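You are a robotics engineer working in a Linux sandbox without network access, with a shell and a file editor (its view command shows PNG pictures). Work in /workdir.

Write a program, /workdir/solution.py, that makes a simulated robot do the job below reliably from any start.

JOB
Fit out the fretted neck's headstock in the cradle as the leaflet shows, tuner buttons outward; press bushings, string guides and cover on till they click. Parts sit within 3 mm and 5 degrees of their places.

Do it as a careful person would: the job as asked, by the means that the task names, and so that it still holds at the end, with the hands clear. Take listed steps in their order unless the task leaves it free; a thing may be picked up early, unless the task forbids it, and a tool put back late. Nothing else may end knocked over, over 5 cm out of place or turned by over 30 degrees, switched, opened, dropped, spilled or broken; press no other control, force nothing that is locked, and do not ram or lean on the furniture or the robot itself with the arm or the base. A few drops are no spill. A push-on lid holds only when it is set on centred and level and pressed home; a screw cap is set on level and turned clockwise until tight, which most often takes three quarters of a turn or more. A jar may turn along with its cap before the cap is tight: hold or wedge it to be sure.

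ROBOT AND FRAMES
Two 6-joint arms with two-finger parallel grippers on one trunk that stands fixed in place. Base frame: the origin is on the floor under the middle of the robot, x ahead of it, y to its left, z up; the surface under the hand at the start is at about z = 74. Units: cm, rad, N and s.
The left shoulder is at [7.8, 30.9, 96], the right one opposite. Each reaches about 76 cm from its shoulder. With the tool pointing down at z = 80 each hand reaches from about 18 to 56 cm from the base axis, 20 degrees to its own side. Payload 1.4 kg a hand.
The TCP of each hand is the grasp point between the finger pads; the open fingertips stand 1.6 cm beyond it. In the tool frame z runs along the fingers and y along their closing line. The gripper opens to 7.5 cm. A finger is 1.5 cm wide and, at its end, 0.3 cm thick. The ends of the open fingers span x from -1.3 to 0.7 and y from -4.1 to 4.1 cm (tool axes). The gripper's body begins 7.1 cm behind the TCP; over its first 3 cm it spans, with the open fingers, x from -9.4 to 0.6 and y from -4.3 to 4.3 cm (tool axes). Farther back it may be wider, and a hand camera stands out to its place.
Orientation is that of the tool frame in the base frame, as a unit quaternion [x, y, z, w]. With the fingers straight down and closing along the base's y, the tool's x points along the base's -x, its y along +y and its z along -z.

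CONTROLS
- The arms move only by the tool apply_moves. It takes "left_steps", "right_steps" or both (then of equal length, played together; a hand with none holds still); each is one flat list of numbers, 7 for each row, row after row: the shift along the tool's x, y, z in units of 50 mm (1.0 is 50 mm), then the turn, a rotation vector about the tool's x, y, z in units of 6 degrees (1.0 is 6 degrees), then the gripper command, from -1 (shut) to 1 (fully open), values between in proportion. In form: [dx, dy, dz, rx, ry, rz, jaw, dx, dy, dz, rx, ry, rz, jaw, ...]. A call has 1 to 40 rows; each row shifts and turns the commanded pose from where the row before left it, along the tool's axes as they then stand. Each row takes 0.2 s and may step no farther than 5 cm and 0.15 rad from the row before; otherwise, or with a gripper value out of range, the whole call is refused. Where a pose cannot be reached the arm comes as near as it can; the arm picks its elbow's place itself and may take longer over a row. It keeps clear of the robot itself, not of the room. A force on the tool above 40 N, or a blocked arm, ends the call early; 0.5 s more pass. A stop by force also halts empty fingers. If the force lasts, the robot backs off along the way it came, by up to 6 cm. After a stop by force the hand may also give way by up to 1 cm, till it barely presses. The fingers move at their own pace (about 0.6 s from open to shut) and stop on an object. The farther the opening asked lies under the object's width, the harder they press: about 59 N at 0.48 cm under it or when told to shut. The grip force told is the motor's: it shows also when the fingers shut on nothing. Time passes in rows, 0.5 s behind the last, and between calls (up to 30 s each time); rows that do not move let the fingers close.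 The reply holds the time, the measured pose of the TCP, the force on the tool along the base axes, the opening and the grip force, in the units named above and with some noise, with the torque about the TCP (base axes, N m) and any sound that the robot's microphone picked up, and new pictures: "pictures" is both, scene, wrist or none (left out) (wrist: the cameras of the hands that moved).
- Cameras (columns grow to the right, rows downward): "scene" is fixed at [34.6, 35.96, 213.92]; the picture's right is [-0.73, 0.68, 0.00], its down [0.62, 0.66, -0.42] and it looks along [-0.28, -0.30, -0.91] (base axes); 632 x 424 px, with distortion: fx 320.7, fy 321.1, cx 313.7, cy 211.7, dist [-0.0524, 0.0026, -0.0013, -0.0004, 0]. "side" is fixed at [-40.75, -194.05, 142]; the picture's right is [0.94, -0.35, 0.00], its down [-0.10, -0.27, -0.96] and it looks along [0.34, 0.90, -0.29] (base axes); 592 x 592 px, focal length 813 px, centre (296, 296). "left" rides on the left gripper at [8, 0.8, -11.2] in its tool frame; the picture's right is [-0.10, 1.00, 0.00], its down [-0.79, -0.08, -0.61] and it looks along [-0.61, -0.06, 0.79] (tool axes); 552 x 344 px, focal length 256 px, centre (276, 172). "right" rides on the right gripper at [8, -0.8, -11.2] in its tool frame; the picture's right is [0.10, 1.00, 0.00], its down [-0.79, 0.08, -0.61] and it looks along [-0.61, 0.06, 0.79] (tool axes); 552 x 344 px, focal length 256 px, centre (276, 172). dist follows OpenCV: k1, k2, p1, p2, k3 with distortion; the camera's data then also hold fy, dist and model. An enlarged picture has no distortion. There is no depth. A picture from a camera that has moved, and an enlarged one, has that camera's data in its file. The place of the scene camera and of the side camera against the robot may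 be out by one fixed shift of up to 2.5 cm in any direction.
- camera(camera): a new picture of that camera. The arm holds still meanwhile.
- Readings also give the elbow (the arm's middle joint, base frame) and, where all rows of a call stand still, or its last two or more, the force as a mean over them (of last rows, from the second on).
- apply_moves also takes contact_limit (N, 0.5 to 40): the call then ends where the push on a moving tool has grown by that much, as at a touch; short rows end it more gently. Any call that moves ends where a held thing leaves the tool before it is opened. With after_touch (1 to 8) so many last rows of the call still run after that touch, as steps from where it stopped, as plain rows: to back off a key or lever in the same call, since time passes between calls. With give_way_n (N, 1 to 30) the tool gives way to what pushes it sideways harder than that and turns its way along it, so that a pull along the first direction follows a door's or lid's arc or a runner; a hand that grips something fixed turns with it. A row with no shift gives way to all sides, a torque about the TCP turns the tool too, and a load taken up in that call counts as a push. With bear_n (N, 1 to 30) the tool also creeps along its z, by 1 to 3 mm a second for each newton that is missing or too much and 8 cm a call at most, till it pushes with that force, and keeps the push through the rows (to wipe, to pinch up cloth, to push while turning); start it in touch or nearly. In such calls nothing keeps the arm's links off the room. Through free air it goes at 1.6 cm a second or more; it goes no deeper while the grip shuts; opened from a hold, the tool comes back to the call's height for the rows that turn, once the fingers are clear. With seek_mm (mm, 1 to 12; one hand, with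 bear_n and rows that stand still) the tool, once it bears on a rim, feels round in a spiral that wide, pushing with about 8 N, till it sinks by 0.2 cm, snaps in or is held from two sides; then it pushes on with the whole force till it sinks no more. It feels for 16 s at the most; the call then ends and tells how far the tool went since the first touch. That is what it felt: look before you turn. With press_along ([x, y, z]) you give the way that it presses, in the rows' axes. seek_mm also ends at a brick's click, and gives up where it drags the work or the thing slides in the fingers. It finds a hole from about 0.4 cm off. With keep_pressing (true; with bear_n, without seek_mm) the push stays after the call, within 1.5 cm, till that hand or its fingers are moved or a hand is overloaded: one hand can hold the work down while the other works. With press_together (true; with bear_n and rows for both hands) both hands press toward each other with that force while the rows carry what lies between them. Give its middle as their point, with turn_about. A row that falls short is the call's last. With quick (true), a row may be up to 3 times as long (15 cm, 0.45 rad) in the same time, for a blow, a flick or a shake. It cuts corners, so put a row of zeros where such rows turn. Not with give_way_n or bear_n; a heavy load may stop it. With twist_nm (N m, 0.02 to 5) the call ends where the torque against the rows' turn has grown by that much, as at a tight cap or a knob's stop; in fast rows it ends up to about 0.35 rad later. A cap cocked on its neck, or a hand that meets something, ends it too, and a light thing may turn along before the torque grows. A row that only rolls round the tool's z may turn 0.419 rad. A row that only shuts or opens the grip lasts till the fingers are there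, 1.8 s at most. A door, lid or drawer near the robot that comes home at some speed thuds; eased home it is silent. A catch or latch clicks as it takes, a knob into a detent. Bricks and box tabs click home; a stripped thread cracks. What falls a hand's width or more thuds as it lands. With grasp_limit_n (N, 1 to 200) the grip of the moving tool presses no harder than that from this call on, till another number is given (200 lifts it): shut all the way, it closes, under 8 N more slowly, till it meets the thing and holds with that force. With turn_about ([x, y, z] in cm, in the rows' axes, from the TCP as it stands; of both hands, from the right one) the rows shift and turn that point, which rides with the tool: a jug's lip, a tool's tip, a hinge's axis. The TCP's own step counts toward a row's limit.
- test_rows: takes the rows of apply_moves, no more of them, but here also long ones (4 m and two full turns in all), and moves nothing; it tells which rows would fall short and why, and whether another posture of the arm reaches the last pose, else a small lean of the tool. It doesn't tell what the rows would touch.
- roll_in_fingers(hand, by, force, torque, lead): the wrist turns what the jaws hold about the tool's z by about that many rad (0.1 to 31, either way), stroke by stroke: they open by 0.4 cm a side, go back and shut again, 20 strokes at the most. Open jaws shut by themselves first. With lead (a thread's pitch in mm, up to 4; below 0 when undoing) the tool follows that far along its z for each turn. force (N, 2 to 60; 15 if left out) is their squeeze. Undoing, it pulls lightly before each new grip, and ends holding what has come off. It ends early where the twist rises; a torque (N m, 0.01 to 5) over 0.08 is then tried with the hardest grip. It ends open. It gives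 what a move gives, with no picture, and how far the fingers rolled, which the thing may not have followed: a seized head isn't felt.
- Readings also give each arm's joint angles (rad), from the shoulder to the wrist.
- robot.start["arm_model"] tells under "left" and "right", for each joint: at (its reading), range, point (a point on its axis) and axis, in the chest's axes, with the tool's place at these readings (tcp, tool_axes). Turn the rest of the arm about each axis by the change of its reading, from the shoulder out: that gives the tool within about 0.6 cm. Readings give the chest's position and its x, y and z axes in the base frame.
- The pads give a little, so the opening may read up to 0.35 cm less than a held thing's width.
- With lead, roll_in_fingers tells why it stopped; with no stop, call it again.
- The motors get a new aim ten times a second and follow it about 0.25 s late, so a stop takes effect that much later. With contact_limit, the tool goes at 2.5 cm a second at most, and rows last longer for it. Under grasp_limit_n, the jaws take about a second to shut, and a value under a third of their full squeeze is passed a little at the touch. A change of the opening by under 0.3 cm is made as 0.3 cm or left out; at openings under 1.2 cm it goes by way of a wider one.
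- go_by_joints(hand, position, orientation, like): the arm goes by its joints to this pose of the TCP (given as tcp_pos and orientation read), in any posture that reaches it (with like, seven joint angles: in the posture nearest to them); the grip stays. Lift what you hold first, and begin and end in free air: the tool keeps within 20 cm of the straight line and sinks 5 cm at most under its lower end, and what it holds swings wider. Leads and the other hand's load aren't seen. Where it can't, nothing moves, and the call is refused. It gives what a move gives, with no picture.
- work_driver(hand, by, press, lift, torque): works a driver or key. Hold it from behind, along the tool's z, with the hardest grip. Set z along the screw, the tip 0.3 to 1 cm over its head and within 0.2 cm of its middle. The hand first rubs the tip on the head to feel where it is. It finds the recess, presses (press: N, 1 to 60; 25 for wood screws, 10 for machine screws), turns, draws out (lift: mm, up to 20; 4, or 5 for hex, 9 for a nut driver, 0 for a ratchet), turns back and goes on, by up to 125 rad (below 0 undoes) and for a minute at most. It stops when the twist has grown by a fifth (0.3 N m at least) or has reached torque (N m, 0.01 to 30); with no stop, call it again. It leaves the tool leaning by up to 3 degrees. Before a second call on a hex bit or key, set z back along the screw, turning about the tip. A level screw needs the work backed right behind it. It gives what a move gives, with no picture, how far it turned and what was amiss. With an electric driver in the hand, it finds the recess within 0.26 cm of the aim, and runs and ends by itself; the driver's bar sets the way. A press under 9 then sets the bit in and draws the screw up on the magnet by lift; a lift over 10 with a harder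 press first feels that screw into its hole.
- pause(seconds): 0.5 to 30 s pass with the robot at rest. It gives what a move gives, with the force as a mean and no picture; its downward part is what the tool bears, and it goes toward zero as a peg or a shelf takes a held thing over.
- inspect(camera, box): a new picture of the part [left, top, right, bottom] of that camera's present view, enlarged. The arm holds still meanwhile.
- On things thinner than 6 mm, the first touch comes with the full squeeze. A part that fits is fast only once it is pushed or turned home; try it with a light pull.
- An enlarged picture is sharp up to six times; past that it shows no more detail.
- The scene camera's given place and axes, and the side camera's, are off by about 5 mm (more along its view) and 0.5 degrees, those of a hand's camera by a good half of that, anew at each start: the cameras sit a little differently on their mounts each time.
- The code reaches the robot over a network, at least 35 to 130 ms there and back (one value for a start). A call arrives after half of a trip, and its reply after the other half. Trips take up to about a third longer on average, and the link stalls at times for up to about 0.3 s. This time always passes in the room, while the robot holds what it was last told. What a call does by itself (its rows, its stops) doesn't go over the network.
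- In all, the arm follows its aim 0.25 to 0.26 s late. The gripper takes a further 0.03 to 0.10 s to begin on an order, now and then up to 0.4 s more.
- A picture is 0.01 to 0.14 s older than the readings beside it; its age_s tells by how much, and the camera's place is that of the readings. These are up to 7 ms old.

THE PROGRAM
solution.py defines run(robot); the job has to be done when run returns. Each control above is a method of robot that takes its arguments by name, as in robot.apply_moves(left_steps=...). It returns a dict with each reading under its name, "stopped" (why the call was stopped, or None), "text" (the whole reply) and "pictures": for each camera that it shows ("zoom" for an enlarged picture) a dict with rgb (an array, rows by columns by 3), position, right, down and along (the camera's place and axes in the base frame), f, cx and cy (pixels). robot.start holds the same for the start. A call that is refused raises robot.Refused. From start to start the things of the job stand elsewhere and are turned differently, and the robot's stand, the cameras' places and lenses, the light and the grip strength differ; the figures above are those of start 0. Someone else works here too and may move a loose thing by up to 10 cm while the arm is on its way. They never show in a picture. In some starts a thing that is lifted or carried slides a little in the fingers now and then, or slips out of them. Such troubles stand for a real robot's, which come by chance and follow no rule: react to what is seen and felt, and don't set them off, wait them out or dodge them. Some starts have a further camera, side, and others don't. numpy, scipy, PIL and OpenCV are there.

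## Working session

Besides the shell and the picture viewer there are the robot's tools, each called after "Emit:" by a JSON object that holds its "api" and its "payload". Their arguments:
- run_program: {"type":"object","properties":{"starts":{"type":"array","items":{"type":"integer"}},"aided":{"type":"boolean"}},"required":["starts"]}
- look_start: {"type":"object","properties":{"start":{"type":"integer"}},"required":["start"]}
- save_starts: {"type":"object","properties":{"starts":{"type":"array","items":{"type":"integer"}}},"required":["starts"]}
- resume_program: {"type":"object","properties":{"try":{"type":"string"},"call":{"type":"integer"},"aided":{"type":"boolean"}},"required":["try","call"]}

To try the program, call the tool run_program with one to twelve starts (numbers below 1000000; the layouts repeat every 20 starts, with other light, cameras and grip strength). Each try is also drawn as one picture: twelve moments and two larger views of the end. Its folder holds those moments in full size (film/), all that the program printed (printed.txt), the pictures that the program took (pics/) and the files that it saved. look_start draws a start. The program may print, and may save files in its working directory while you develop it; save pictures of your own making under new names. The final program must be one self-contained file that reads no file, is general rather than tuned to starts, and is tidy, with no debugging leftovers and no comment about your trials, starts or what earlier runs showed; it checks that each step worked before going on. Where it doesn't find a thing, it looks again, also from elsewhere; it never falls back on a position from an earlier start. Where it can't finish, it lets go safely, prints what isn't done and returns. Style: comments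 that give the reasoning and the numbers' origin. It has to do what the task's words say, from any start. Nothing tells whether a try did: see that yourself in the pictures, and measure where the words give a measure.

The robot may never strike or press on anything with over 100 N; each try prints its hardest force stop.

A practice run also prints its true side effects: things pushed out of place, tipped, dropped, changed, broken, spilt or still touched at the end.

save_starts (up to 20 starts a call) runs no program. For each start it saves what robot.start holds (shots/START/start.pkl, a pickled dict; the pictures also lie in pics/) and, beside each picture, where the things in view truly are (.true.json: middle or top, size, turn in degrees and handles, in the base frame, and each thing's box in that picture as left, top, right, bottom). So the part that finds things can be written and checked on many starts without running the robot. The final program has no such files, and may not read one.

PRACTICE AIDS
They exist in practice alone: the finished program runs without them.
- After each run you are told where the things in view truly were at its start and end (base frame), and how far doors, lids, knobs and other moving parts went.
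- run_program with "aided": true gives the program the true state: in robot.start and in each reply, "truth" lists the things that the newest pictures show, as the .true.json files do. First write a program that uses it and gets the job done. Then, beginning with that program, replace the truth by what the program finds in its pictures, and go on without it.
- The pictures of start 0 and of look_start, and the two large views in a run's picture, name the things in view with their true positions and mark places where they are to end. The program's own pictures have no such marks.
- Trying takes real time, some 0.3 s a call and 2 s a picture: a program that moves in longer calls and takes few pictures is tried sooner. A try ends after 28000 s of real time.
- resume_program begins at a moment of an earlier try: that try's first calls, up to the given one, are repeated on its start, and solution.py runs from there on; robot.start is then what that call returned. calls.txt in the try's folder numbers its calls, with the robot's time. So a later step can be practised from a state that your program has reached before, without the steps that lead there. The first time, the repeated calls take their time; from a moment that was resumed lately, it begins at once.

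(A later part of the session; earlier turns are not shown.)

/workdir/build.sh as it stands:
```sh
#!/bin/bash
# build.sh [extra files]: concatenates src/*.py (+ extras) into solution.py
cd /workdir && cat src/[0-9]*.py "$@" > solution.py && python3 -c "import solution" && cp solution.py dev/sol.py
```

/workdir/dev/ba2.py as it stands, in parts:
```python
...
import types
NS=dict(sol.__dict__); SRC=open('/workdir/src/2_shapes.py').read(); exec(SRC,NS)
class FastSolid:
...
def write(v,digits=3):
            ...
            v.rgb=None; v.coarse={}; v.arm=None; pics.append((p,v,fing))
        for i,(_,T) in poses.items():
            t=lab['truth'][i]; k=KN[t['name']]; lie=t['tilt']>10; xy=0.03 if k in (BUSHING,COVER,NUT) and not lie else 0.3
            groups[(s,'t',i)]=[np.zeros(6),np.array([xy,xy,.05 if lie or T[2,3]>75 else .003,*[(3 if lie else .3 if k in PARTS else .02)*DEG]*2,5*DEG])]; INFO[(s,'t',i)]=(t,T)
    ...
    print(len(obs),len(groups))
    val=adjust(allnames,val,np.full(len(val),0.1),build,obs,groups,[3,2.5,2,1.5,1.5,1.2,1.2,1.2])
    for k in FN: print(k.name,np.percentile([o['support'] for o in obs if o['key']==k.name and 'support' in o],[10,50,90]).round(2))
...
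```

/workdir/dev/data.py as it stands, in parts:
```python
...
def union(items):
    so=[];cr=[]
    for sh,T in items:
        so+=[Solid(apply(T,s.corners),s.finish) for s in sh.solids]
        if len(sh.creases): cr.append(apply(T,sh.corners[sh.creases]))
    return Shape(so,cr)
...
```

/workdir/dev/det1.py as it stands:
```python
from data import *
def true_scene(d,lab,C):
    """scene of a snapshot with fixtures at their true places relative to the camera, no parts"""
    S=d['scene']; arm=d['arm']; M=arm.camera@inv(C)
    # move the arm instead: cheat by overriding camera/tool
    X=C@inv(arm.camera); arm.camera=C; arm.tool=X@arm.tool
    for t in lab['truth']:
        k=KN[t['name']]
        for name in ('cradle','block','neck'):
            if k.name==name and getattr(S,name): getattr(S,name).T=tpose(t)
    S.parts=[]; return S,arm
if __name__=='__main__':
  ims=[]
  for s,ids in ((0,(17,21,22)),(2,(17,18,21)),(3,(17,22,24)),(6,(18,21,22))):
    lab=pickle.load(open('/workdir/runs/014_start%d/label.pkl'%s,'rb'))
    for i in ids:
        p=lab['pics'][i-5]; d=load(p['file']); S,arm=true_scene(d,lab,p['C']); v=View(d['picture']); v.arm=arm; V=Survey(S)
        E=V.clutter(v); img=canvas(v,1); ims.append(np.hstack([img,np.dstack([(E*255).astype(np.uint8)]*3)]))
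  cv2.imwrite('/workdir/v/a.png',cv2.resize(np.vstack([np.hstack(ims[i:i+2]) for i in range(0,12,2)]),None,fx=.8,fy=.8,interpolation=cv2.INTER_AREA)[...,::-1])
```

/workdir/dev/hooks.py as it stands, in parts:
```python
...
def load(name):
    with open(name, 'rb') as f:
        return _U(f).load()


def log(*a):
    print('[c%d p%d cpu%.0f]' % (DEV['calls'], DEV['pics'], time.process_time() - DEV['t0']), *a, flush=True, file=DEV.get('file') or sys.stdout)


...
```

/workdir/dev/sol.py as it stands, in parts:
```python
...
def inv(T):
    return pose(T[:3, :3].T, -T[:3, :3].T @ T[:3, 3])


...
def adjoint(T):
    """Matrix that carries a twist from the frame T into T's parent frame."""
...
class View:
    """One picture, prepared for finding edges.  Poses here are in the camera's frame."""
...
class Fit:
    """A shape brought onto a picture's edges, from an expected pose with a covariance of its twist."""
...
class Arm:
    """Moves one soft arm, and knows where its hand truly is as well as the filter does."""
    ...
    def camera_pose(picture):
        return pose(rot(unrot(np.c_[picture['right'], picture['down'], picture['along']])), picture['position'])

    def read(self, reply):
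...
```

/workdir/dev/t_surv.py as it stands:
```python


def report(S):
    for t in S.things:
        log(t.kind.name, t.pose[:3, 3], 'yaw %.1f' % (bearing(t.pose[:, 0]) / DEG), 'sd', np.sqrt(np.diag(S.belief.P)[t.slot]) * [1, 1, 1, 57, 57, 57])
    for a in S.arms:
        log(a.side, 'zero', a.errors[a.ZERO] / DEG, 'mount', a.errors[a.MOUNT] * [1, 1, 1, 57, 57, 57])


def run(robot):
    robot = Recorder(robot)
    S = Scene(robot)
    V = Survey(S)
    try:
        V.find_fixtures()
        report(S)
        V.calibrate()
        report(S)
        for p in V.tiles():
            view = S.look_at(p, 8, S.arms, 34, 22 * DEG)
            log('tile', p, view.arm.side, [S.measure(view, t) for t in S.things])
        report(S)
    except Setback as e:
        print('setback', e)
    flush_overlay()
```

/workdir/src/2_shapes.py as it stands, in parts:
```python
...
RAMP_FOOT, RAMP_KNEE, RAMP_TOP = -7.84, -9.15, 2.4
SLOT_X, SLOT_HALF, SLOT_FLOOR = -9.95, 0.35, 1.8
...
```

View /workdir/v/a.png

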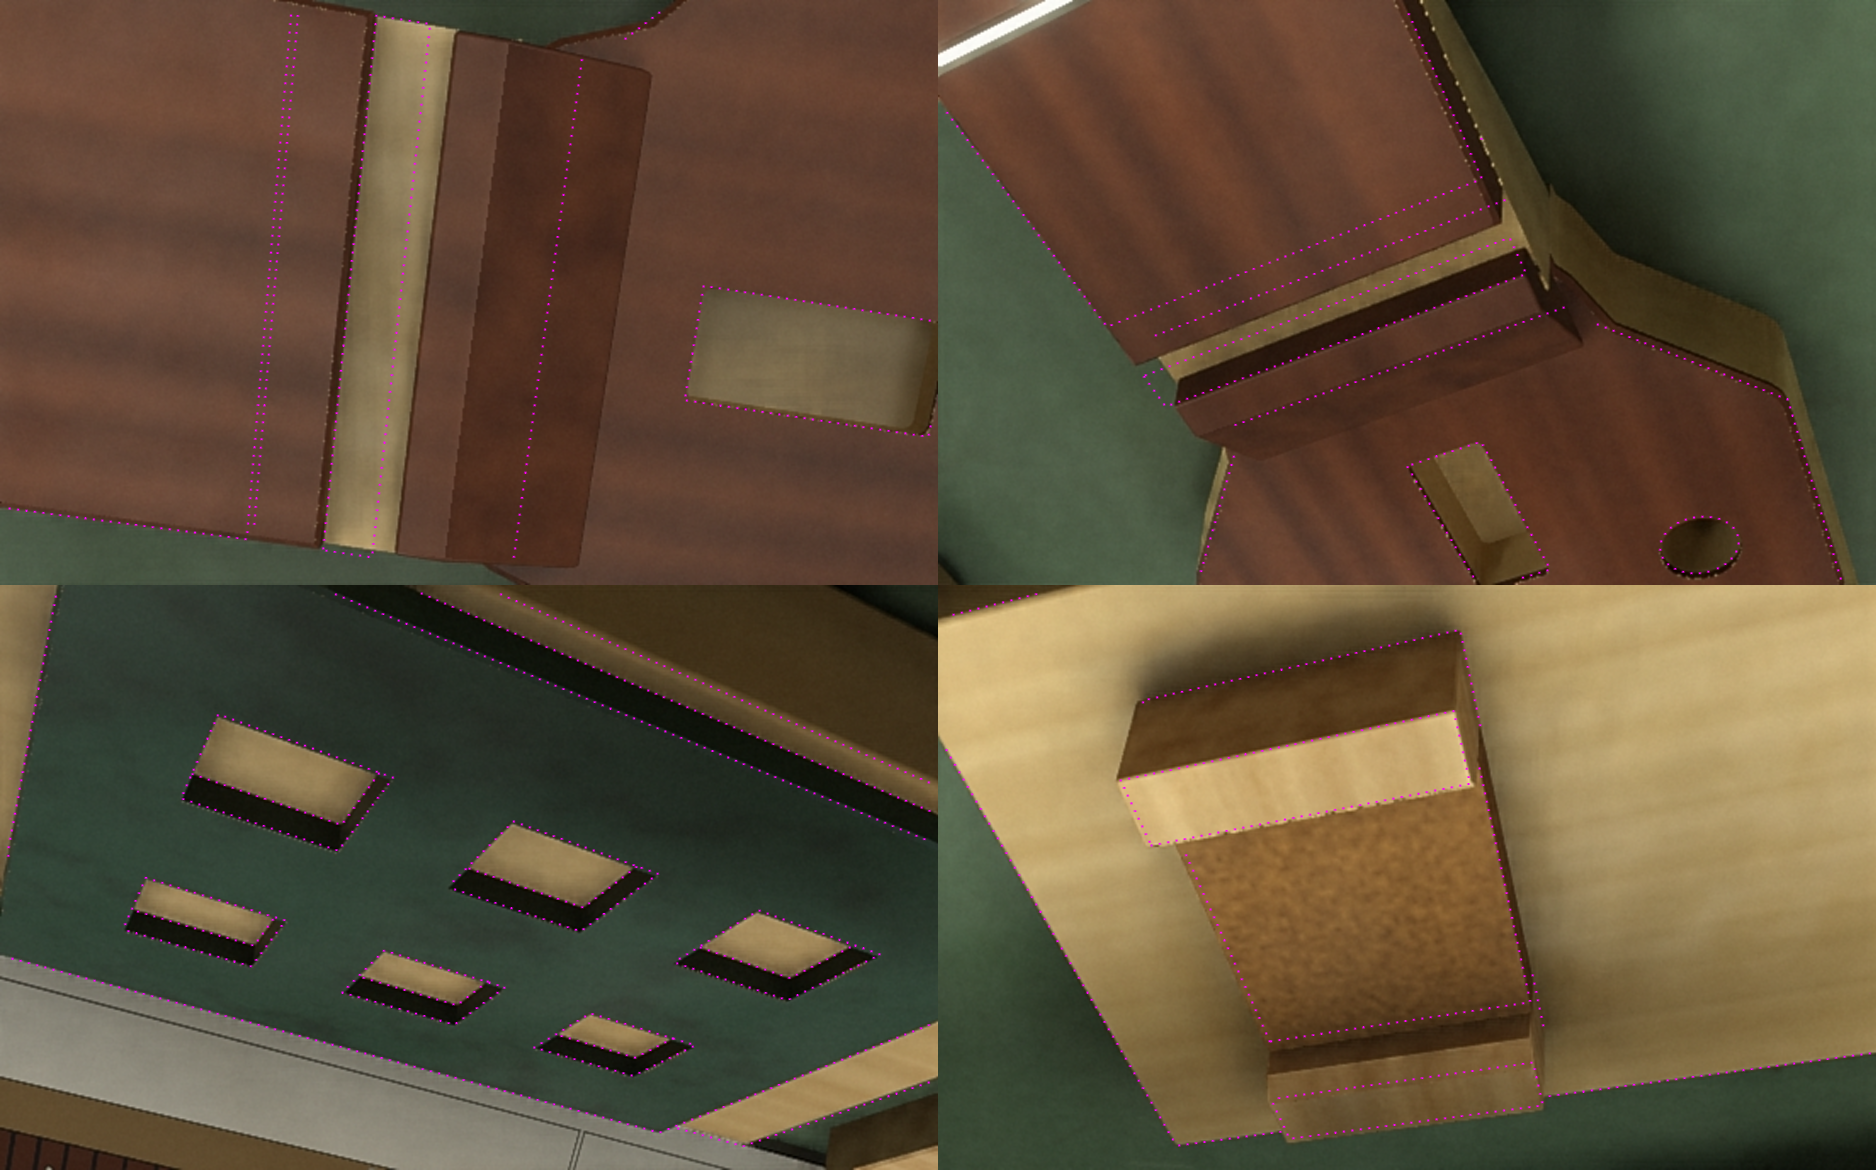

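```bash
cd /workdir; python3 - <<'E'
import re
p='src/2_shapes.py'; s=open(p).read()
s=re.sub(r"RAMP_FOOT, RAMP_KNEE, RAMP_TOP = .*","RAMP_FOOT, RAMP_KNEE, RAMP_TOP = -7.25, -8.5, 2.4",s)
s=re.sub(r"SLOT_X, SLOT_HALF, SLOT_FLOOR = .*","SLOT_X, SLOT_HALF, SLOT_FLOOR = -9.28, 0.34, 1.9",s)
open(p,'w').write(s)
p='dev/ba2.py'; s=open(p).read()
s=s.replace("""        for i,(_,T) in poses.items():
            t=lab['truth'][i]; k=KN""","""        if s==0:
            L=pickle.load(open('/workdir/runs/012_start0/log.pkl','rb'))[1]; W=union([(KN[lab['truth'][i]['name']].shape,T) for i,(_,T) in poses.items()])
            pic=lambda n:[x for x in L[n] if hasattr(x,'keys') and 'rgb' in x][0]
            for n in [n for n in L if '_z' in n and 'guide' not in n]:
                p=pic(n[:-3]); C=Arm.camera_pose(p); A=adjoint(C); cov=lambda a,b:(A*np.r_[[a]*3,[b]*3]**2)@A.T
                f=Fit(View(p),W,inv(C),cov(.5,.04)); p=pic(n); v=View(p); g=Fit(v,W,inv(Arm.camera_pose(p))@C@f.T,cov(.05,.002)); print(n,round(f.support,2),round(g.support,2))
                if g.support>.45: pics.append((dict(file=n,C=inv(g.T)),v,[]))
        for i,(_,T) in poses.items():
            t=lab['truth'][i]; k=KN""")
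s=s.replace("[3,2.5,2,1.5,1.5,1.2,1.2,1.2]","[4,3,2.5,2,1.5,1.5,1.2,1.2]")
open(p,'w').write(s)
E
./build.sh dev/hooks.py dev/t_surv.py; cd dev; time python3 ba2.py | sed 's/ ±[0-9.]*//g'
```

```text
slot_b_z5 0.63 0.66
slot_c_z4 0.62 0.57
shaft_top_z2 0.72 0.89
shaft_side_z2 0.72 0.71
heel_side_z2 0.86 0.76
saddle_a_z3 0.81 0.7
saddle_b_z3 0.81 0.6
saddle_c_z3 0.74 0.53
plate_a_z3 0.82 0.78
block_a_z2 0.83 0.78
1203 411
reach 4 support 0.646 step 0.196
reach 3 support 0.731 step 0.063
reach 2.5 support 0.744 step 0.055
reach 2 support 0.747 step 0.040
reach 1.5 support 0.749 step 0.055
reach 1.5 support 0.750 step 0.026
reach 1.2 support 0.750 step 0.146
reach 1.2 support 0.750 step 0.047
PITCH 3.796(-0.00); ROW 2.394(-0.01); BOARD_TOP 1.971(+0.00); BOARD_HALF 6.617(-0.00); BOARD_END 9.693(+0.00); PLATE_TOP 2.333(+0.00); PLATE_BACK -6.779(+0.00); PLATE_FRONT 7.183(+0.00); PLATE_HALF 6.178(-0.00); POCKET_HALF 1.081(+0.00); TUNER_HALF 0.969(-0.00); TUNER_HEIGHT 1.068(+0.01); BLOCK_TOP 1.321(+0.00); BLOCK_HALF_X 5.203(+0.00); BLOCK_HALF_Y 7.826(+0.01); PEG_X -0.211(-0.00); PEG_STEP_X 3.202(+0.00); PEG_Y 5.485(+0.00); PEG_STEP_Y 3.499(-0.00); PEG_RADIUS 0.264(+0.00); PEG_TOP 2.191(+0.03); RAIL_X 1.804(+0.00); RAIL_Y -5.340(-0.03); RAIL_HALF 1.611(+0.00); RAIL_GAP 0.510(-0.00); RAIL_TOP 1.539(-0.03); HEAD_TOP 1.362(+0.00); HOLE_RADIUS 0.497(-0.00); GUIDE_X -1.899(+0.00); GUIDE_Y 1.199(-0.00); GUIDE_HOLE 0.225(-0.00); RECESS_X -5.295(+0.00); RECESS_HALF_X 1.156(-0.00); RECESS_HALF_Y 0.488(-0.00); RAMP_FOOT -7.208(+0.04); RAMP_KNEE -8.487(+0.01); RAMP_TOP 2.294(-0.11); SLOT_X -9.296(-0.02); SLOT_HALF 0.338(-0.00); SLOT_FLOOR 1.869(-0.03); FRETBOARD_TOP 2.406(-0.00); NECK_HALF 2.135(-0.01); HEEL_HALF 2.806(-0.01); HEEL_X -56.253(-0.02); COLLAR_RADIUS 0.457(-0.00); COLLAR_TOP 1.534(+0.00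); POST_RADIUS 0.292(+0.00); POST_KNEE 3.512(-0.01); POST_TIP 0.223(+0.00); POST_TOP 3.768(-0.00); SHAFT_RADIUS 0.194(-0.01); SHAFT_Z 0.794(+0.01); BUTTON_HALF 0.897(-0.00); BUTTON_NEAR 2.204(+0.00); BUTTON_FAR 3.388(-0.00); BUTTON_THICK 0.282(-0.01); SLEEVE_RADIUS 0.409(-0.00); SLEEVE_TOP 0.754(+0.00); FLANGE_RADIUS 0.724(+0.00); FLANGE_KNEE 1.087(+0.01); BUSHING_RIM 0.632(+0.00); BUSHING_TOP 1.231(+0.00); BORE_RADIUS 0.325(+0.00); PIN_RADIUS 0.117(-0.07); PIN_TOP 0.776(+0.02); STEP_RADIUS 0.373(+0.00); STEP_TOP 1.122(+0.02); KNOB_RADIUS 0.569(-0.01); KNOB_KNEE 1.601(+0.01); KNOB_RIM 0.337(-0.03); KNOB_TOP 1.682(-0.03); TAB_HALF_X 1.121(-0.03); TAB_HALF_Y 0.393(-0.02); TAB_TOP 0.667(+0.01); COVER_HALF_X 1.698(-0.00); COVER_HALF_Y 0.944(+0.00); COVER_TOP 1.204(+0.01); NUT_HALF_X 0.298(-0.00); NUT_HALF_Y 2.145(+0.01); NUT_TOP 1.106(-0.00); GROOVE_STEP 0.701(+0.00); SADDLE_BACK -55.361(-0.11); SADDLE_FRONT -49.298(+0.02); SADDLE_GAP 2.770(+0.03); SADDLE_HALF 4.608(+0.08); SADDLE_TOP 4.370(+0.07); BOARD_LENGTH 69.045(-0.00); H0 -7.510(-0.00); H1 2.310(+0.00); H2 -5.635(+0.00); H3 4.004(-0.01); H4 5.889(-0.00); H5 3.682(-0.01); H6 6.503(+0.00); H7 0.990(-0.01); H8 7.858(-0.00); H9 -1.199(-0.01); H10 5.286(-0.00); H11 -3.672(-0.00); H12 -5.677(-0.01); H13 -3.960(+0.00); H14 -7.500(-0.00); H15 -2.300(-0.00)
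cradle [0.63 0.82 0.91]
block [0.58 0.81 0.94]
neck [0.73 0.86 0.92]
machine head [0.63 0.76 0.85]
bushing [0.61 0.77 0.89]
string guide [0.35 0.53 0.63]
cover [0.6  0.83 0.94]
nut [0.54 0.77 0.88]
cradle [0.01 0.02 0.   0.  ] [0.01 0.02 0.   0.  ]
neck [ 0.03 -0.05 -0.    0.  ] [0.05 0.09 0.   0.  ]
block [ 0.01 -0.    0.    0.  ] [0.04 0.01 0.   0.  ]
machine head [-0.01  0.01 -0.    0.  ] [0.03 0.04 0.   0.  ]
string guide [-0.01  0.01  0.01  0.  ] [0.03 0.05 0.05 0.  ]
bushing [0. 0. 0. 0.] [0.02 0.02 0.02 0.  ]
real	0m48.949s
user	1m13.125s
sys	0m0.806s
```

```bash
cd /workdir && ls && wc -l src/*.py
```

```text
an.py
an2.py
ba0.py
ba1.pkl
ba1.py
body.py
build.sh
cams0.pkl
dev
em.py
lay.py
meas.py
mont.py
pics
rect.py
runs
shots
solution.py
src
start0
tri.py
v
   99 src/1_maths.py
  280 src/2_shapes.py
  246 src/3_vision.py
  298 src/4_arm.py
  329 src/5_scene.py
  135 src/6_evidence.py
   90 src/7_survey.py
 1477 total
```

```bash
cd /workdir && cat src/1_maths.py src/2_shapes.py
```

```text
"""Fit out a guitar headstock: machine heads, neck, bushings, string guides, cover and nut.

The fits leave about half a millimetre, while the arms' readings are out by a centimetre.  So the
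program keeps a model of the bench, fits it to the edges in the hand cameras' pictures, and learns
the arms' errors along with the places of the things in one Kalman filter.  One hand works; the
other watches from the side, which gives the depth that a single camera lacks.

Units are cm, rad and N.  Poses are 4 x 4 matrices; a twist is (shift, rotation vector).
"""
import functools
import re

import cv2
import numpy as np
from scipy.spatial import ConvexHull, cKDTree
from scipy.spatial.transform import Rotation

DEG = np.pi / 180
UP = np.array([0.0, 0.0, 1.0])
norm = np.linalg.norm


class Setback(Exception):
    """A step did not work; it can be tried again after a fresh look."""


# ------------------------------------------------------------------------------------ poses

def rot(vector):
    return cv2.Rodrigues(np.asarray(vector, float))[0]


def unrot(R):
    return cv2.Rodrigues(R)[0].ravel()


def pose(R, p):
    T = np.eye(4)
    T[:3, :3], T[:3, 3] = R, p
    return T


def at(x, y, z, yaw=0.0):
    return pose(rot([0, 0, yaw]), [x, y, z])


def twist(x):
    return pose(rot(x[3:]), x[:3])


def untwist(T):
    return np.concatenate([T[:3, 3], unrot(T[:3, :3])])


def inv(T):
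    return pose(T[:3, :3].T, -T[:3, :3].T @ T[:3, 3])


def apply(T, points):
    return np.asarray(points, float) @ T[:3, :3].T + T[:3, 3]


def raised(T, height):
    return pose(T[:3, :3], T[:3, 3] + height * UP)


def adjoint(T):
    """Matrix that carries a twist from the frame T into T's parent frame."""
    x, y, z = T[:3, 3]
    A = np.zeros((6, 6))
    A[:3, :3] = A[3:, 3:] = T[:3, :3]
    A[:3, 3:] = np.array([[0, -z, y], [z, 0, -x], [-y, x, 0]]) @ T[:3, :3]
    return A


def unit(v):
    return v / max(norm(v), 1e-9)


def angle(a, b):
    return np.arccos(np.clip(unit(a) @ unit(b), -1, 1))


def bearing(v):
    return np.arctan2(v[1], v[0])


def swing(a, b):
    """Shortest rotation that takes direction a to direction b."""
    axis = np.cross(a, b)
    if norm(axis) < 1e-6:
        axis = np.cross(a, [1, 0, 0] if abs(unit(a)[0]) < 0.9 else [0, 1, 0])
    return rot(unit(axis) * angle(a, b))


def tool_axes(yaw, pitch):
    """Fingers down, leaning by pitch toward the heading yaw; the camera trails behind them."""
    return rot([0, 0, yaw]) @ rot([0, -pitch, 0]) @ np.diag([-1.0, 1.0, -1.0])


# ----------------------------------------------------------------------------------- shapes

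class Solid:
    """A convex body.  If it has a finish, its outline is looked for in pictures."""

    def __init__(self, corners, finish=None):
        self.corners, self.finish = np.asarray(corners, float), finish
        planes = ConvexHull(self.corners).equations
        planes = planes[np.unique(planes.round(3), axis=0, return_index=True)[1]]
        self.normals, self.offsets = planes[:, :3], planes[:, 3]
        self.middle = (self.corners.min(0) + self.corners.max(0)) / 2
        self.radius = norm(self.corners - self.middle, axis=1).max()

    def distance(self, points):
        """Never more than the true distance; negative inside."""
        return (points @ self.normals.T + self.offsets).max(1)

    def hides(self, points, eye, grow):
        """Which points have this body, grown by that much, between them and the eye."""
        hidden = np.zeros(len(points), bool)
        rays, toward = points - eye, self.middle - eye
        miss = toward @ toward - (rays @ toward) ** 2 / (rays * rays).sum(1)
        near = np.flatnonzero(miss < (self.radius + abs(grow)) ** 2)
        if len(near):
            start = points[near] @ self.normals.T + self.offsets - grow
            slope = self.normals @ eye + self.offsets - grow - start
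            cross = -start / np.where(slope == 0, 1e-12, slope)
            enter = np.where(slope < 0, cross, 0).max(1, initial=0)
            hidden[near] = enter < np.where(slope >= 0, cross, 1).min(1, initial=1)
        return hidden

    def skin(self):
        """Points along the edges, close enough that no finger slips between them."""
        step = np.clip(self.radius / 5, 0.25, 2.0)
        faces = self.corners[ConvexHull(self.corners).simplices]
        ends = np.concatenate([faces[:, [0, 1]], faces[:, [1, 2]], faces[:, [2, 0]]])
        points = np.vstack([np.linspace(a, b, 2 + int(norm(b - a) / step)) for a, b in ends])
        return points[np.unique((points / step).round(), axis=0, return_index=True)[1]]


class Shape:
    """Convex solids, and the creases on them that show as edges (n x 2 x 3)."""

    def __init__(self, solids, creases=()):
        self.solids = list(solids)
        ends = np.concatenate([np.zeros((0, 2, 3)), *creases]).reshape(-1, 3)
        self.creases = np.arange(len(ends)).reshape(-1, 2)
        self.corners = np.vstack([ends] + [s.corners for s in self.solids])
        self.middle = (self.corners.min(0) + self.corners.max(0)) / 2
        self.radius = norm(self.corners - self.middle, axis=1).max()

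    def skin(self):
        return np.vstack([s.skin() for s in self.solids])

    def distance(self, points, limit):
        """Least distance of the points from this shape, up to the limit."""
        for solid in self.solids:
            near = points[((points - solid.middle) ** 2).sum(1) < (solid.radius + max(limit, 0)) ** 2]
            if len(near):
                limit = min(limit, solid.distance(near).min())
        return limit


def gap(a, pose_a, b, pose_b, limit):
    """Room between two shapes, up to the limit."""
    T = inv(pose_b) @ pose_a
    if norm(apply(T, a.middle) - b.middle) > a.radius + b.radius + limit:
        return limit
    limit = b.distance(apply(T, a.skin), limit)
    return a.distance(apply(inv(T), b.skin), limit)


def ring(radius, z, x=0.0, y=0.0, sides=24):
    a = np.arange(sides) * 2 * np.pi / sides
    return np.c_[x + radius * np.cos(a), y + radius * np.sin(a), np.full(sides, z)]


def lathe(*profile, sides=24):
    return np.vstack([ring(r, z, sides=sides) for r, z in profile])


def box(xs, ys, zs, rounding=0.0):
    corners = np.array([[x, y, z] for x in xs for y in ys for z in zs], float)
    if not rounding:
        return corners
    octant = np.array([[1, 0, 0], [0, 1, 0], [0, 0, 1], [1, 1, 0], [1, 0, 1], [0, 1, 1], [1, 1, 1]])
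    octant = octant / norm(octant, axis=1)[:, None] - 1
    return np.vstack([c + rounding * octant * np.sign(c - corners.mean(0)) for c in corners])


def level(outline, z):
    return np.c_[np.asarray(outline, float), np.full(len(outline), z)]


def oblong(xs, ys, z):
    return level([(xs[0], ys[0]), (xs[1], ys[0]), (xs[1], ys[1]), (xs[0], ys[1])], z)


def line(points):
    points = np.asarray(points, float)
    return np.stack([points[:-1], points[1:]], 1)


def loop(points):
    return line(np.vstack([points, points[:1]]))


def span(middle, half):
    return middle - half, middle + half


# All sizes below are measured from close-up pictures of the parts.  The frames of the cradle and
# of the neck have their origin under the middle pair of posts, with x toward the headstock's tip.
BENCH_Z = 74.0
PITCH, ROW = 3.8, 2.4
POSTS = [(i * PITCH, j * ROW) for j in (-1, 1) for i in (-1, 0, 1)]

BOARD_TOP, BOARD_HALF, BOARD_END, BOARD_LENGTH = 1.97, 6.62, 9.69, 69.05
PLATE_TOP, PLATE_BACK, PLATE_FRONT, PLATE_HALF, POCKET_HALF = 2.33, -6.78, 7.18, 6.18, 1.08
SADDLE_BACK, SADDLE_FRONT, SADDLE_GAP, SADDLE_HALF, SADDLE_TOP = -55.25, -49.32, 2.74, 4.53, 4.3
TUNER_HALF, TUNER_HEIGHT = 0.97, 1.06


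def cradle_shape():
    board_x, board_y = (BOARD_END - BOARD_LENGTH, BOARD_END), span(0, BOARD_HALF)
    plate_x, plate_y, plate_z = (PLATE_BACK, PLATE_FRONT), span(0, PLATE_HALF), (BOARD_TOP, PLATE_TOP)
    saddle_x, floor = (SADDLE_BACK, SADDLE_FRONT), BOARD_TOP + TUNER_HEIGHT
    # The plate is a lattice of bars round the pockets, so that their floors count as seen.
    cuts_x = np.r_[PLATE_BACK, np.ravel([span(i * PITCH, POCKET_HALF) for i in (-1, 0, 1)]), PLATE_FRONT]
    cuts_y = np.r_[-PLATE_HALF, span(-ROW, POCKET_HALF), span(ROW, POCKET_HALF), PLATE_HALF]
    solids = [box(board_x, board_y, (0, BOARD_TOP)), box(saddle_x, span(0, SADDLE_GAP), (BOARD_TOP, floor))]
    solids += [box(xs, plate_y, plate_z) for xs in cuts_x.reshape(-1, 2)]
    solids += [box(plate_x, ys, plate_z) for ys in cuts_y.reshape(-1, 2)]
    creases = [loop(oblong(span(x, POCKET_HALF), span(y, POCKET_HALF), z)) for x, y in POSTS for z in plate_z]
    creases += [loop(oblong(plate_x, plate_y, z)) for z in plate_z]
    creases += [loop(oblong(board_x, board_y, BOARD_TOP)), loop(oblong(saddle_x, span(0, SADDLE_GAP), floor))]
    for side in (-1, 1):
        inner, lip, outer = side * SADDLE_GAP, side * (SADDLE_GAP + 0.5), side * SADDLE_HALF
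        solids.append(np.vstack([box(saddle_x, (inner, outer), (BOARD_TOP, SADDLE_TOP - 0.5)),
                                 oblong(saddle_x, (lip, outer), SADDLE_TOP)]))
        creases += [loop(oblong(saddle_x, (lip, outer), SADDLE_TOP)),
                    loop(oblong(saddle_x, (inner, outer), BOARD_TOP))]
    return Shape(map(Solid, solids), creases)


BLOCK_X, BLOCK_Y, BLOCK_TOP = 19.2, -1.4, 1.32        # its usual place by the cradle
BLOCK_HALF_X, BLOCK_HALF_Y = 5.2, 7.82
PEG_X, PEG_STEP_X, PEG_Y, PEG_STEP_Y, PEG_RADIUS, PEG_TOP = -0.21, 3.2, 5.48, 3.5, 0.26, 2.16
RAIL_X, RAIL_Y, RAIL_HALF, RAIL_GAP, RAIL_TOP = 1.8, -5.31, 1.61, 0.51, 1.57


def block_shape():
    xs, ys = span(0, BLOCK_HALF_X), span(0, BLOCK_HALF_Y)
    peg = lathe((PEG_RADIUS, BLOCK_TOP), (PEG_RADIUS, PEG_TOP - 0.1), (PEG_RADIUS / 2, PEG_TOP), sides=12)
    solids = [Solid(box(xs, ys, (0, BLOCK_TOP)))]
    solids += [Solid(peg + [PEG_X + i * PEG_STEP_X, PEG_Y - j * PEG_STEP_Y, 0], 'wood')
               for i in (0, 1) for j in (0, 1, 2)]
    solids += [Solid(box(span(RAIL_X, RAIL_HALF), span(y, 0.12), (BLOCK_TOP, RAIL_TOP)), 'wood')
               for y in span(RAIL_Y, RAIL_GAP)]
    holes = [loop(ring(0.25, BLOCK_TOP, PEG_X - PEG_STEP_X, PEG_Y - j * PEG_STEP_Y, 12)) for j in (0, 1)]
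    return Shape(solids, [loop(oblong(xs, ys, BLOCK_TOP))] + holes)


HEAD_TOP, HOLE_RADIUS = 1.36, 0.5
GUIDE_X, GUIDE_Y, GUIDE_HOLE = -1.9, 1.2, 0.23
RECESS_X, RECESS_HALF_X, RECESS_HALF_Y = -5.3, 1.16, 0.49
RAMP_FOOT, RAMP_KNEE, RAMP_TOP = -7.25, -8.5, 2.4
SLOT_X, SLOT_HALF, SLOT_FLOOR = -9.28, 0.34, 1.9
FRETBOARD_TOP, NECK_HALF, HEEL_X, HEEL_HALF = 2.41, 2.14, -56.23, 2.82
HEAD_OUTLINE = [(-7.51, 2.31), (-5.64, 4.01), (5.89, 3.69), (6.50, 1.00), (7.86, -1.19),
                (5.29, -3.67), (-5.67, -3.96), (-7.50, -2.30)]


def neck_shape():
    across, (back, front) = span(0, NECK_HALF), span(SLOT_X, SLOT_HALF)
    board = [(back, NECK_HALF), (HEEL_X, HEEL_HALF), (HEEL_X, -HEEL_HALF), (back, -NECK_HALF)]
    solids = [np.vstack([level(HEAD_OUTLINE, 0), level(HEAD_OUTLINE, HEAD_TOP)]),
              np.vstack([box((front, RAMP_FOOT), across, (0, HEAD_TOP)), oblong((front, RAMP_KNEE), across, RAMP_TOP)]),
              box((back, front), across, (0, SLOT_FLOOR)),
              np.vstack([level(board, 0.8), level(board, FRETBOARD_TOP)]),
              box((HEEL_X, HEEL_X + 8), span(0, HEEL_HALF - 0.1), (0, 0.8))]
    creases = [loop(ring(HOLE_RADIUS, HEAD_TOP, x, y)) for x, y in POSTS]
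    creases += [loop(ring(GUIDE_HOLE, HEAD_TOP, GUIDE_X, y, 16)) for y in span(0, GUIDE_Y)]
    creases += [loop(oblong(span(RECESS_X, RECESS_HALF_X), span(0, RECESS_HALF_Y), HEAD_TOP)),
                line(level(HEAD_OUTLINE, HEAD_TOP)), loop(level(board, FRETBOARD_TOP)),
                loop(oblong((front, RAMP_KNEE), across, RAMP_TOP))]
    creases += [line([(x, -NECK_HALF, z), (x, NECK_HALF, z)])
                for x, z in ((back, SLOT_FLOOR), (front, SLOT_FLOOR), (RAMP_FOOT, HEAD_TOP))]
    return Shape(map(Solid, solids), creases)


COLLAR_RADIUS, COLLAR_TOP, POST_RADIUS, POST_KNEE, POST_TIP, POST_TOP = 0.46, 1.53, 0.29, 3.52, 0.22, 3.77
SHAFT_RADIUS, SHAFT_Z, BUTTON_HALF, BUTTON_NEAR, BUTTON_FAR, BUTTON_THICK = 0.2, 0.78, 0.9, 2.2, 3.39, 0.29


def tuner_shape():
    """A machine head: origin under the post, button toward +y."""
    shaft = lathe((SHAFT_RADIUS, TUNER_HALF - 0.05), (SHAFT_RADIUS, BUTTON_NEAR + 0.1), sides=12)
    return Shape([
        Solid(box(span(0, TUNER_HALF), span(0, TUNER_HALF), (0, TUNER_HEIGHT), 0.12), 'gold'),
        Solid(lathe((COLLAR_RADIUS, TUNER_HEIGHT - 0.05), (COLLAR_RADIUS, COLLAR_TOP - 0.1),
                    (POST_RADIUS, COLLAR_TOP), sides=16), 'gold'),
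        Solid(lathe((POST_RADIUS, COLLAR_TOP - 0.05), (POST_RADIUS, POST_KNEE), (POST_TIP, POST_TOP)), 'steel'),
        Solid(shaft[:, [0, 2, 1]] + SHAFT_Z * UP, 'gold'),
        Solid(box(span(0, BUTTON_HALF), (BUTTON_NEAR, BUTTON_FAR), span(SHAFT_Z, BUTTON_THICK), 0.25), 'pale')])


SLEEVE_RADIUS, SLEEVE_TOP, FLANGE_RADIUS, FLANGE_KNEE = 0.41, 0.75, 0.72, 1.08
BUSHING_RIM, BUSHING_TOP, BORE_RADIUS = 0.63, 1.23, 0.32


def bushing_shape():
    return Shape([Solid(lathe((SLEEVE_RADIUS, 0), (SLEEVE_RADIUS, SLEEVE_TOP + 0.05)), 'gold'),
                  Solid(lathe((FLANGE_RADIUS, SLEEVE_TOP), (FLANGE_RADIUS, FLANGE_KNEE),
                              (BUSHING_RIM, BUSHING_TOP), sides=32), 'gold')],
                 [loop(ring(BORE_RADIUS, z)) for z in (0, BUSHING_TOP)] + [loop(ring(BUSHING_RIM, BUSHING_TOP))])


PIN_RADIUS, PIN_TOP, STEP_RADIUS, STEP_TOP = 0.19, 0.76, 0.37, 1.1
KNOB_RADIUS, KNOB_KNEE, KNOB_RIM, KNOB_TOP = 0.58, 1.59, 0.37, 1.71


def guide_shape():
    return Shape([Solid(lathe((PIN_RADIUS / 2, 0), (PIN_RADIUS, 0.15), (PIN_RADIUS, PIN_TOP + 0.05), sides=16), 'steel'),
                  Solid(lathe((STEP_RADIUS, PIN_TOP), (STEP_RADIUS, STEP_TOP + 0.05)), 'steel'),
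                  Solid(lathe((KNOB_RADIUS, STEP_TOP), (KNOB_RADIUS, KNOB_KNEE), (KNOB_RIM, KNOB_TOP), sides=32), 'steel')],
                 [loop(ring(KNOB_RIM, KNOB_TOP)), loop(ring(KNOB_RADIUS, KNOB_KNEE))])


TAB_HALF_X, TAB_HALF_Y, TAB_TOP, COVER_HALF_X, COVER_HALF_Y, COVER_TOP = 1.15, 0.41, 0.66, 1.7, 0.94, 1.19


def cover_shape():
    layers = []
    for inset, z in ((0, TAB_TOP), (0, COVER_TOP - 0.17), (0.05, COVER_TOP - 0.05), (0.17, COVER_TOP)):
        disc = ring(COVER_HALF_Y - inset, z, sides=32)
        layers += [disc[disc[:, 0] * side > -0.01] + [side * (COVER_HALF_X - COVER_HALF_Y), 0, 0] for side in (-1, 1)]
    return Shape([Solid(box(span(0, TAB_HALF_X), span(0, TAB_HALF_Y), (0, TAB_TOP + 0.05), 0.05), 'pale'),
                  Solid(np.vstack(layers), 'pale')])


NUT_HALF_X, NUT_HALF_Y, NUT_TOP, GROOVE_STEP = 0.3, 2.14, 1.11, 0.7


def nut_shape():
    xs, ys = span(0, NUT_HALF_X), span(0, NUT_HALF_Y)
    grooves = [line([(x, i * GROOVE_STEP + side * 0.05, NUT_TOP) for x in xs]) for i in np.arange(6) - 2.5 for side in (-1, 1)]
    return Shape([Solid(box(xs, ys, (0, NUT_TOP)), 'pale')], [loop(oblong(xs, ys, NUT_TOP))] + grooves)


# A finger's cross-sections from the tip back: tool z, x of the back and front edges, and y of the
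# inner and outer faces, counted from half the opening.
FINGER = [(1.6, -0.4, 0.62, -0.02, 0.286), (-1.16, -2.9, 0.65, 0.07, 0.763), (-3.5, -5.05, 0.66, 0.23, 1.73),
          (-7.1, -9.4, 0.66, 0.3, 3.2)]
TIP_Z, TIP_BACK, TIP_FRONT = FINGER[0][:3]


def finger_shape(side):
    """One finger; its creases are the edges that outline it in its own hand's camera."""
    cuts = np.array([oblong((back, front), (side * inner, side * outer), z) for z, back, front, inner, outer in FINGER])
    creases = [line(cuts[0, :3]), line(cuts[:3, 0]), line(cuts[:3, 2])]
    return Shape([Solid(cuts[i:i + 2].reshape(-1, 3)) for i in range(len(cuts) - 1)], creases)


FINGERS = {side: finger_shape(side) for side in (-1, 1)}
# The gripper's body, its motor and the camera on its stalk, each 0.6 cm larger than it is.
HAND_BODY = Shape(map(Solid, [box((-10, 1.2), span(0, 5.6), (-10.7, -6.6)), box((-8.2, -0.6), span(0, 3.8), (-18, -10)),
                              box((-1, 10.6), span(0, 2.6), (-14.5, -9.6))]))
GRIPPER = Shape(HAND_BODY.solids[:1])
# What stands round the cradle, in its frame, each 1 cm larger than it is: the window sill that
# overhangs the heel end, the leaflet on its stand, and the wall.
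ROOM = Shape(map(Solid, [box((-75, -17.8), (-30, -6.2), (18.5, 25.5)),
                         np.vstack([oblong((-14.5, 30), (-30, -10), 0), oblong((-14.5, 30), (-30, -20), 30)]),
                         box((-75, 50), (-40, -24.5), (0, 60))]))
BENCH_X, BENCH_Y = (-62.0, 33.0), (-10.8, 25.8)       # the part of the top that is open from above
# The robot's own platform and mast, in the base frame.
TRUNK = Shape(map(Solid, [box((-14, 13), span(0, 44), (80, 89.5)), box((-8, 3), span(0, 5), (89, 150))]))
```

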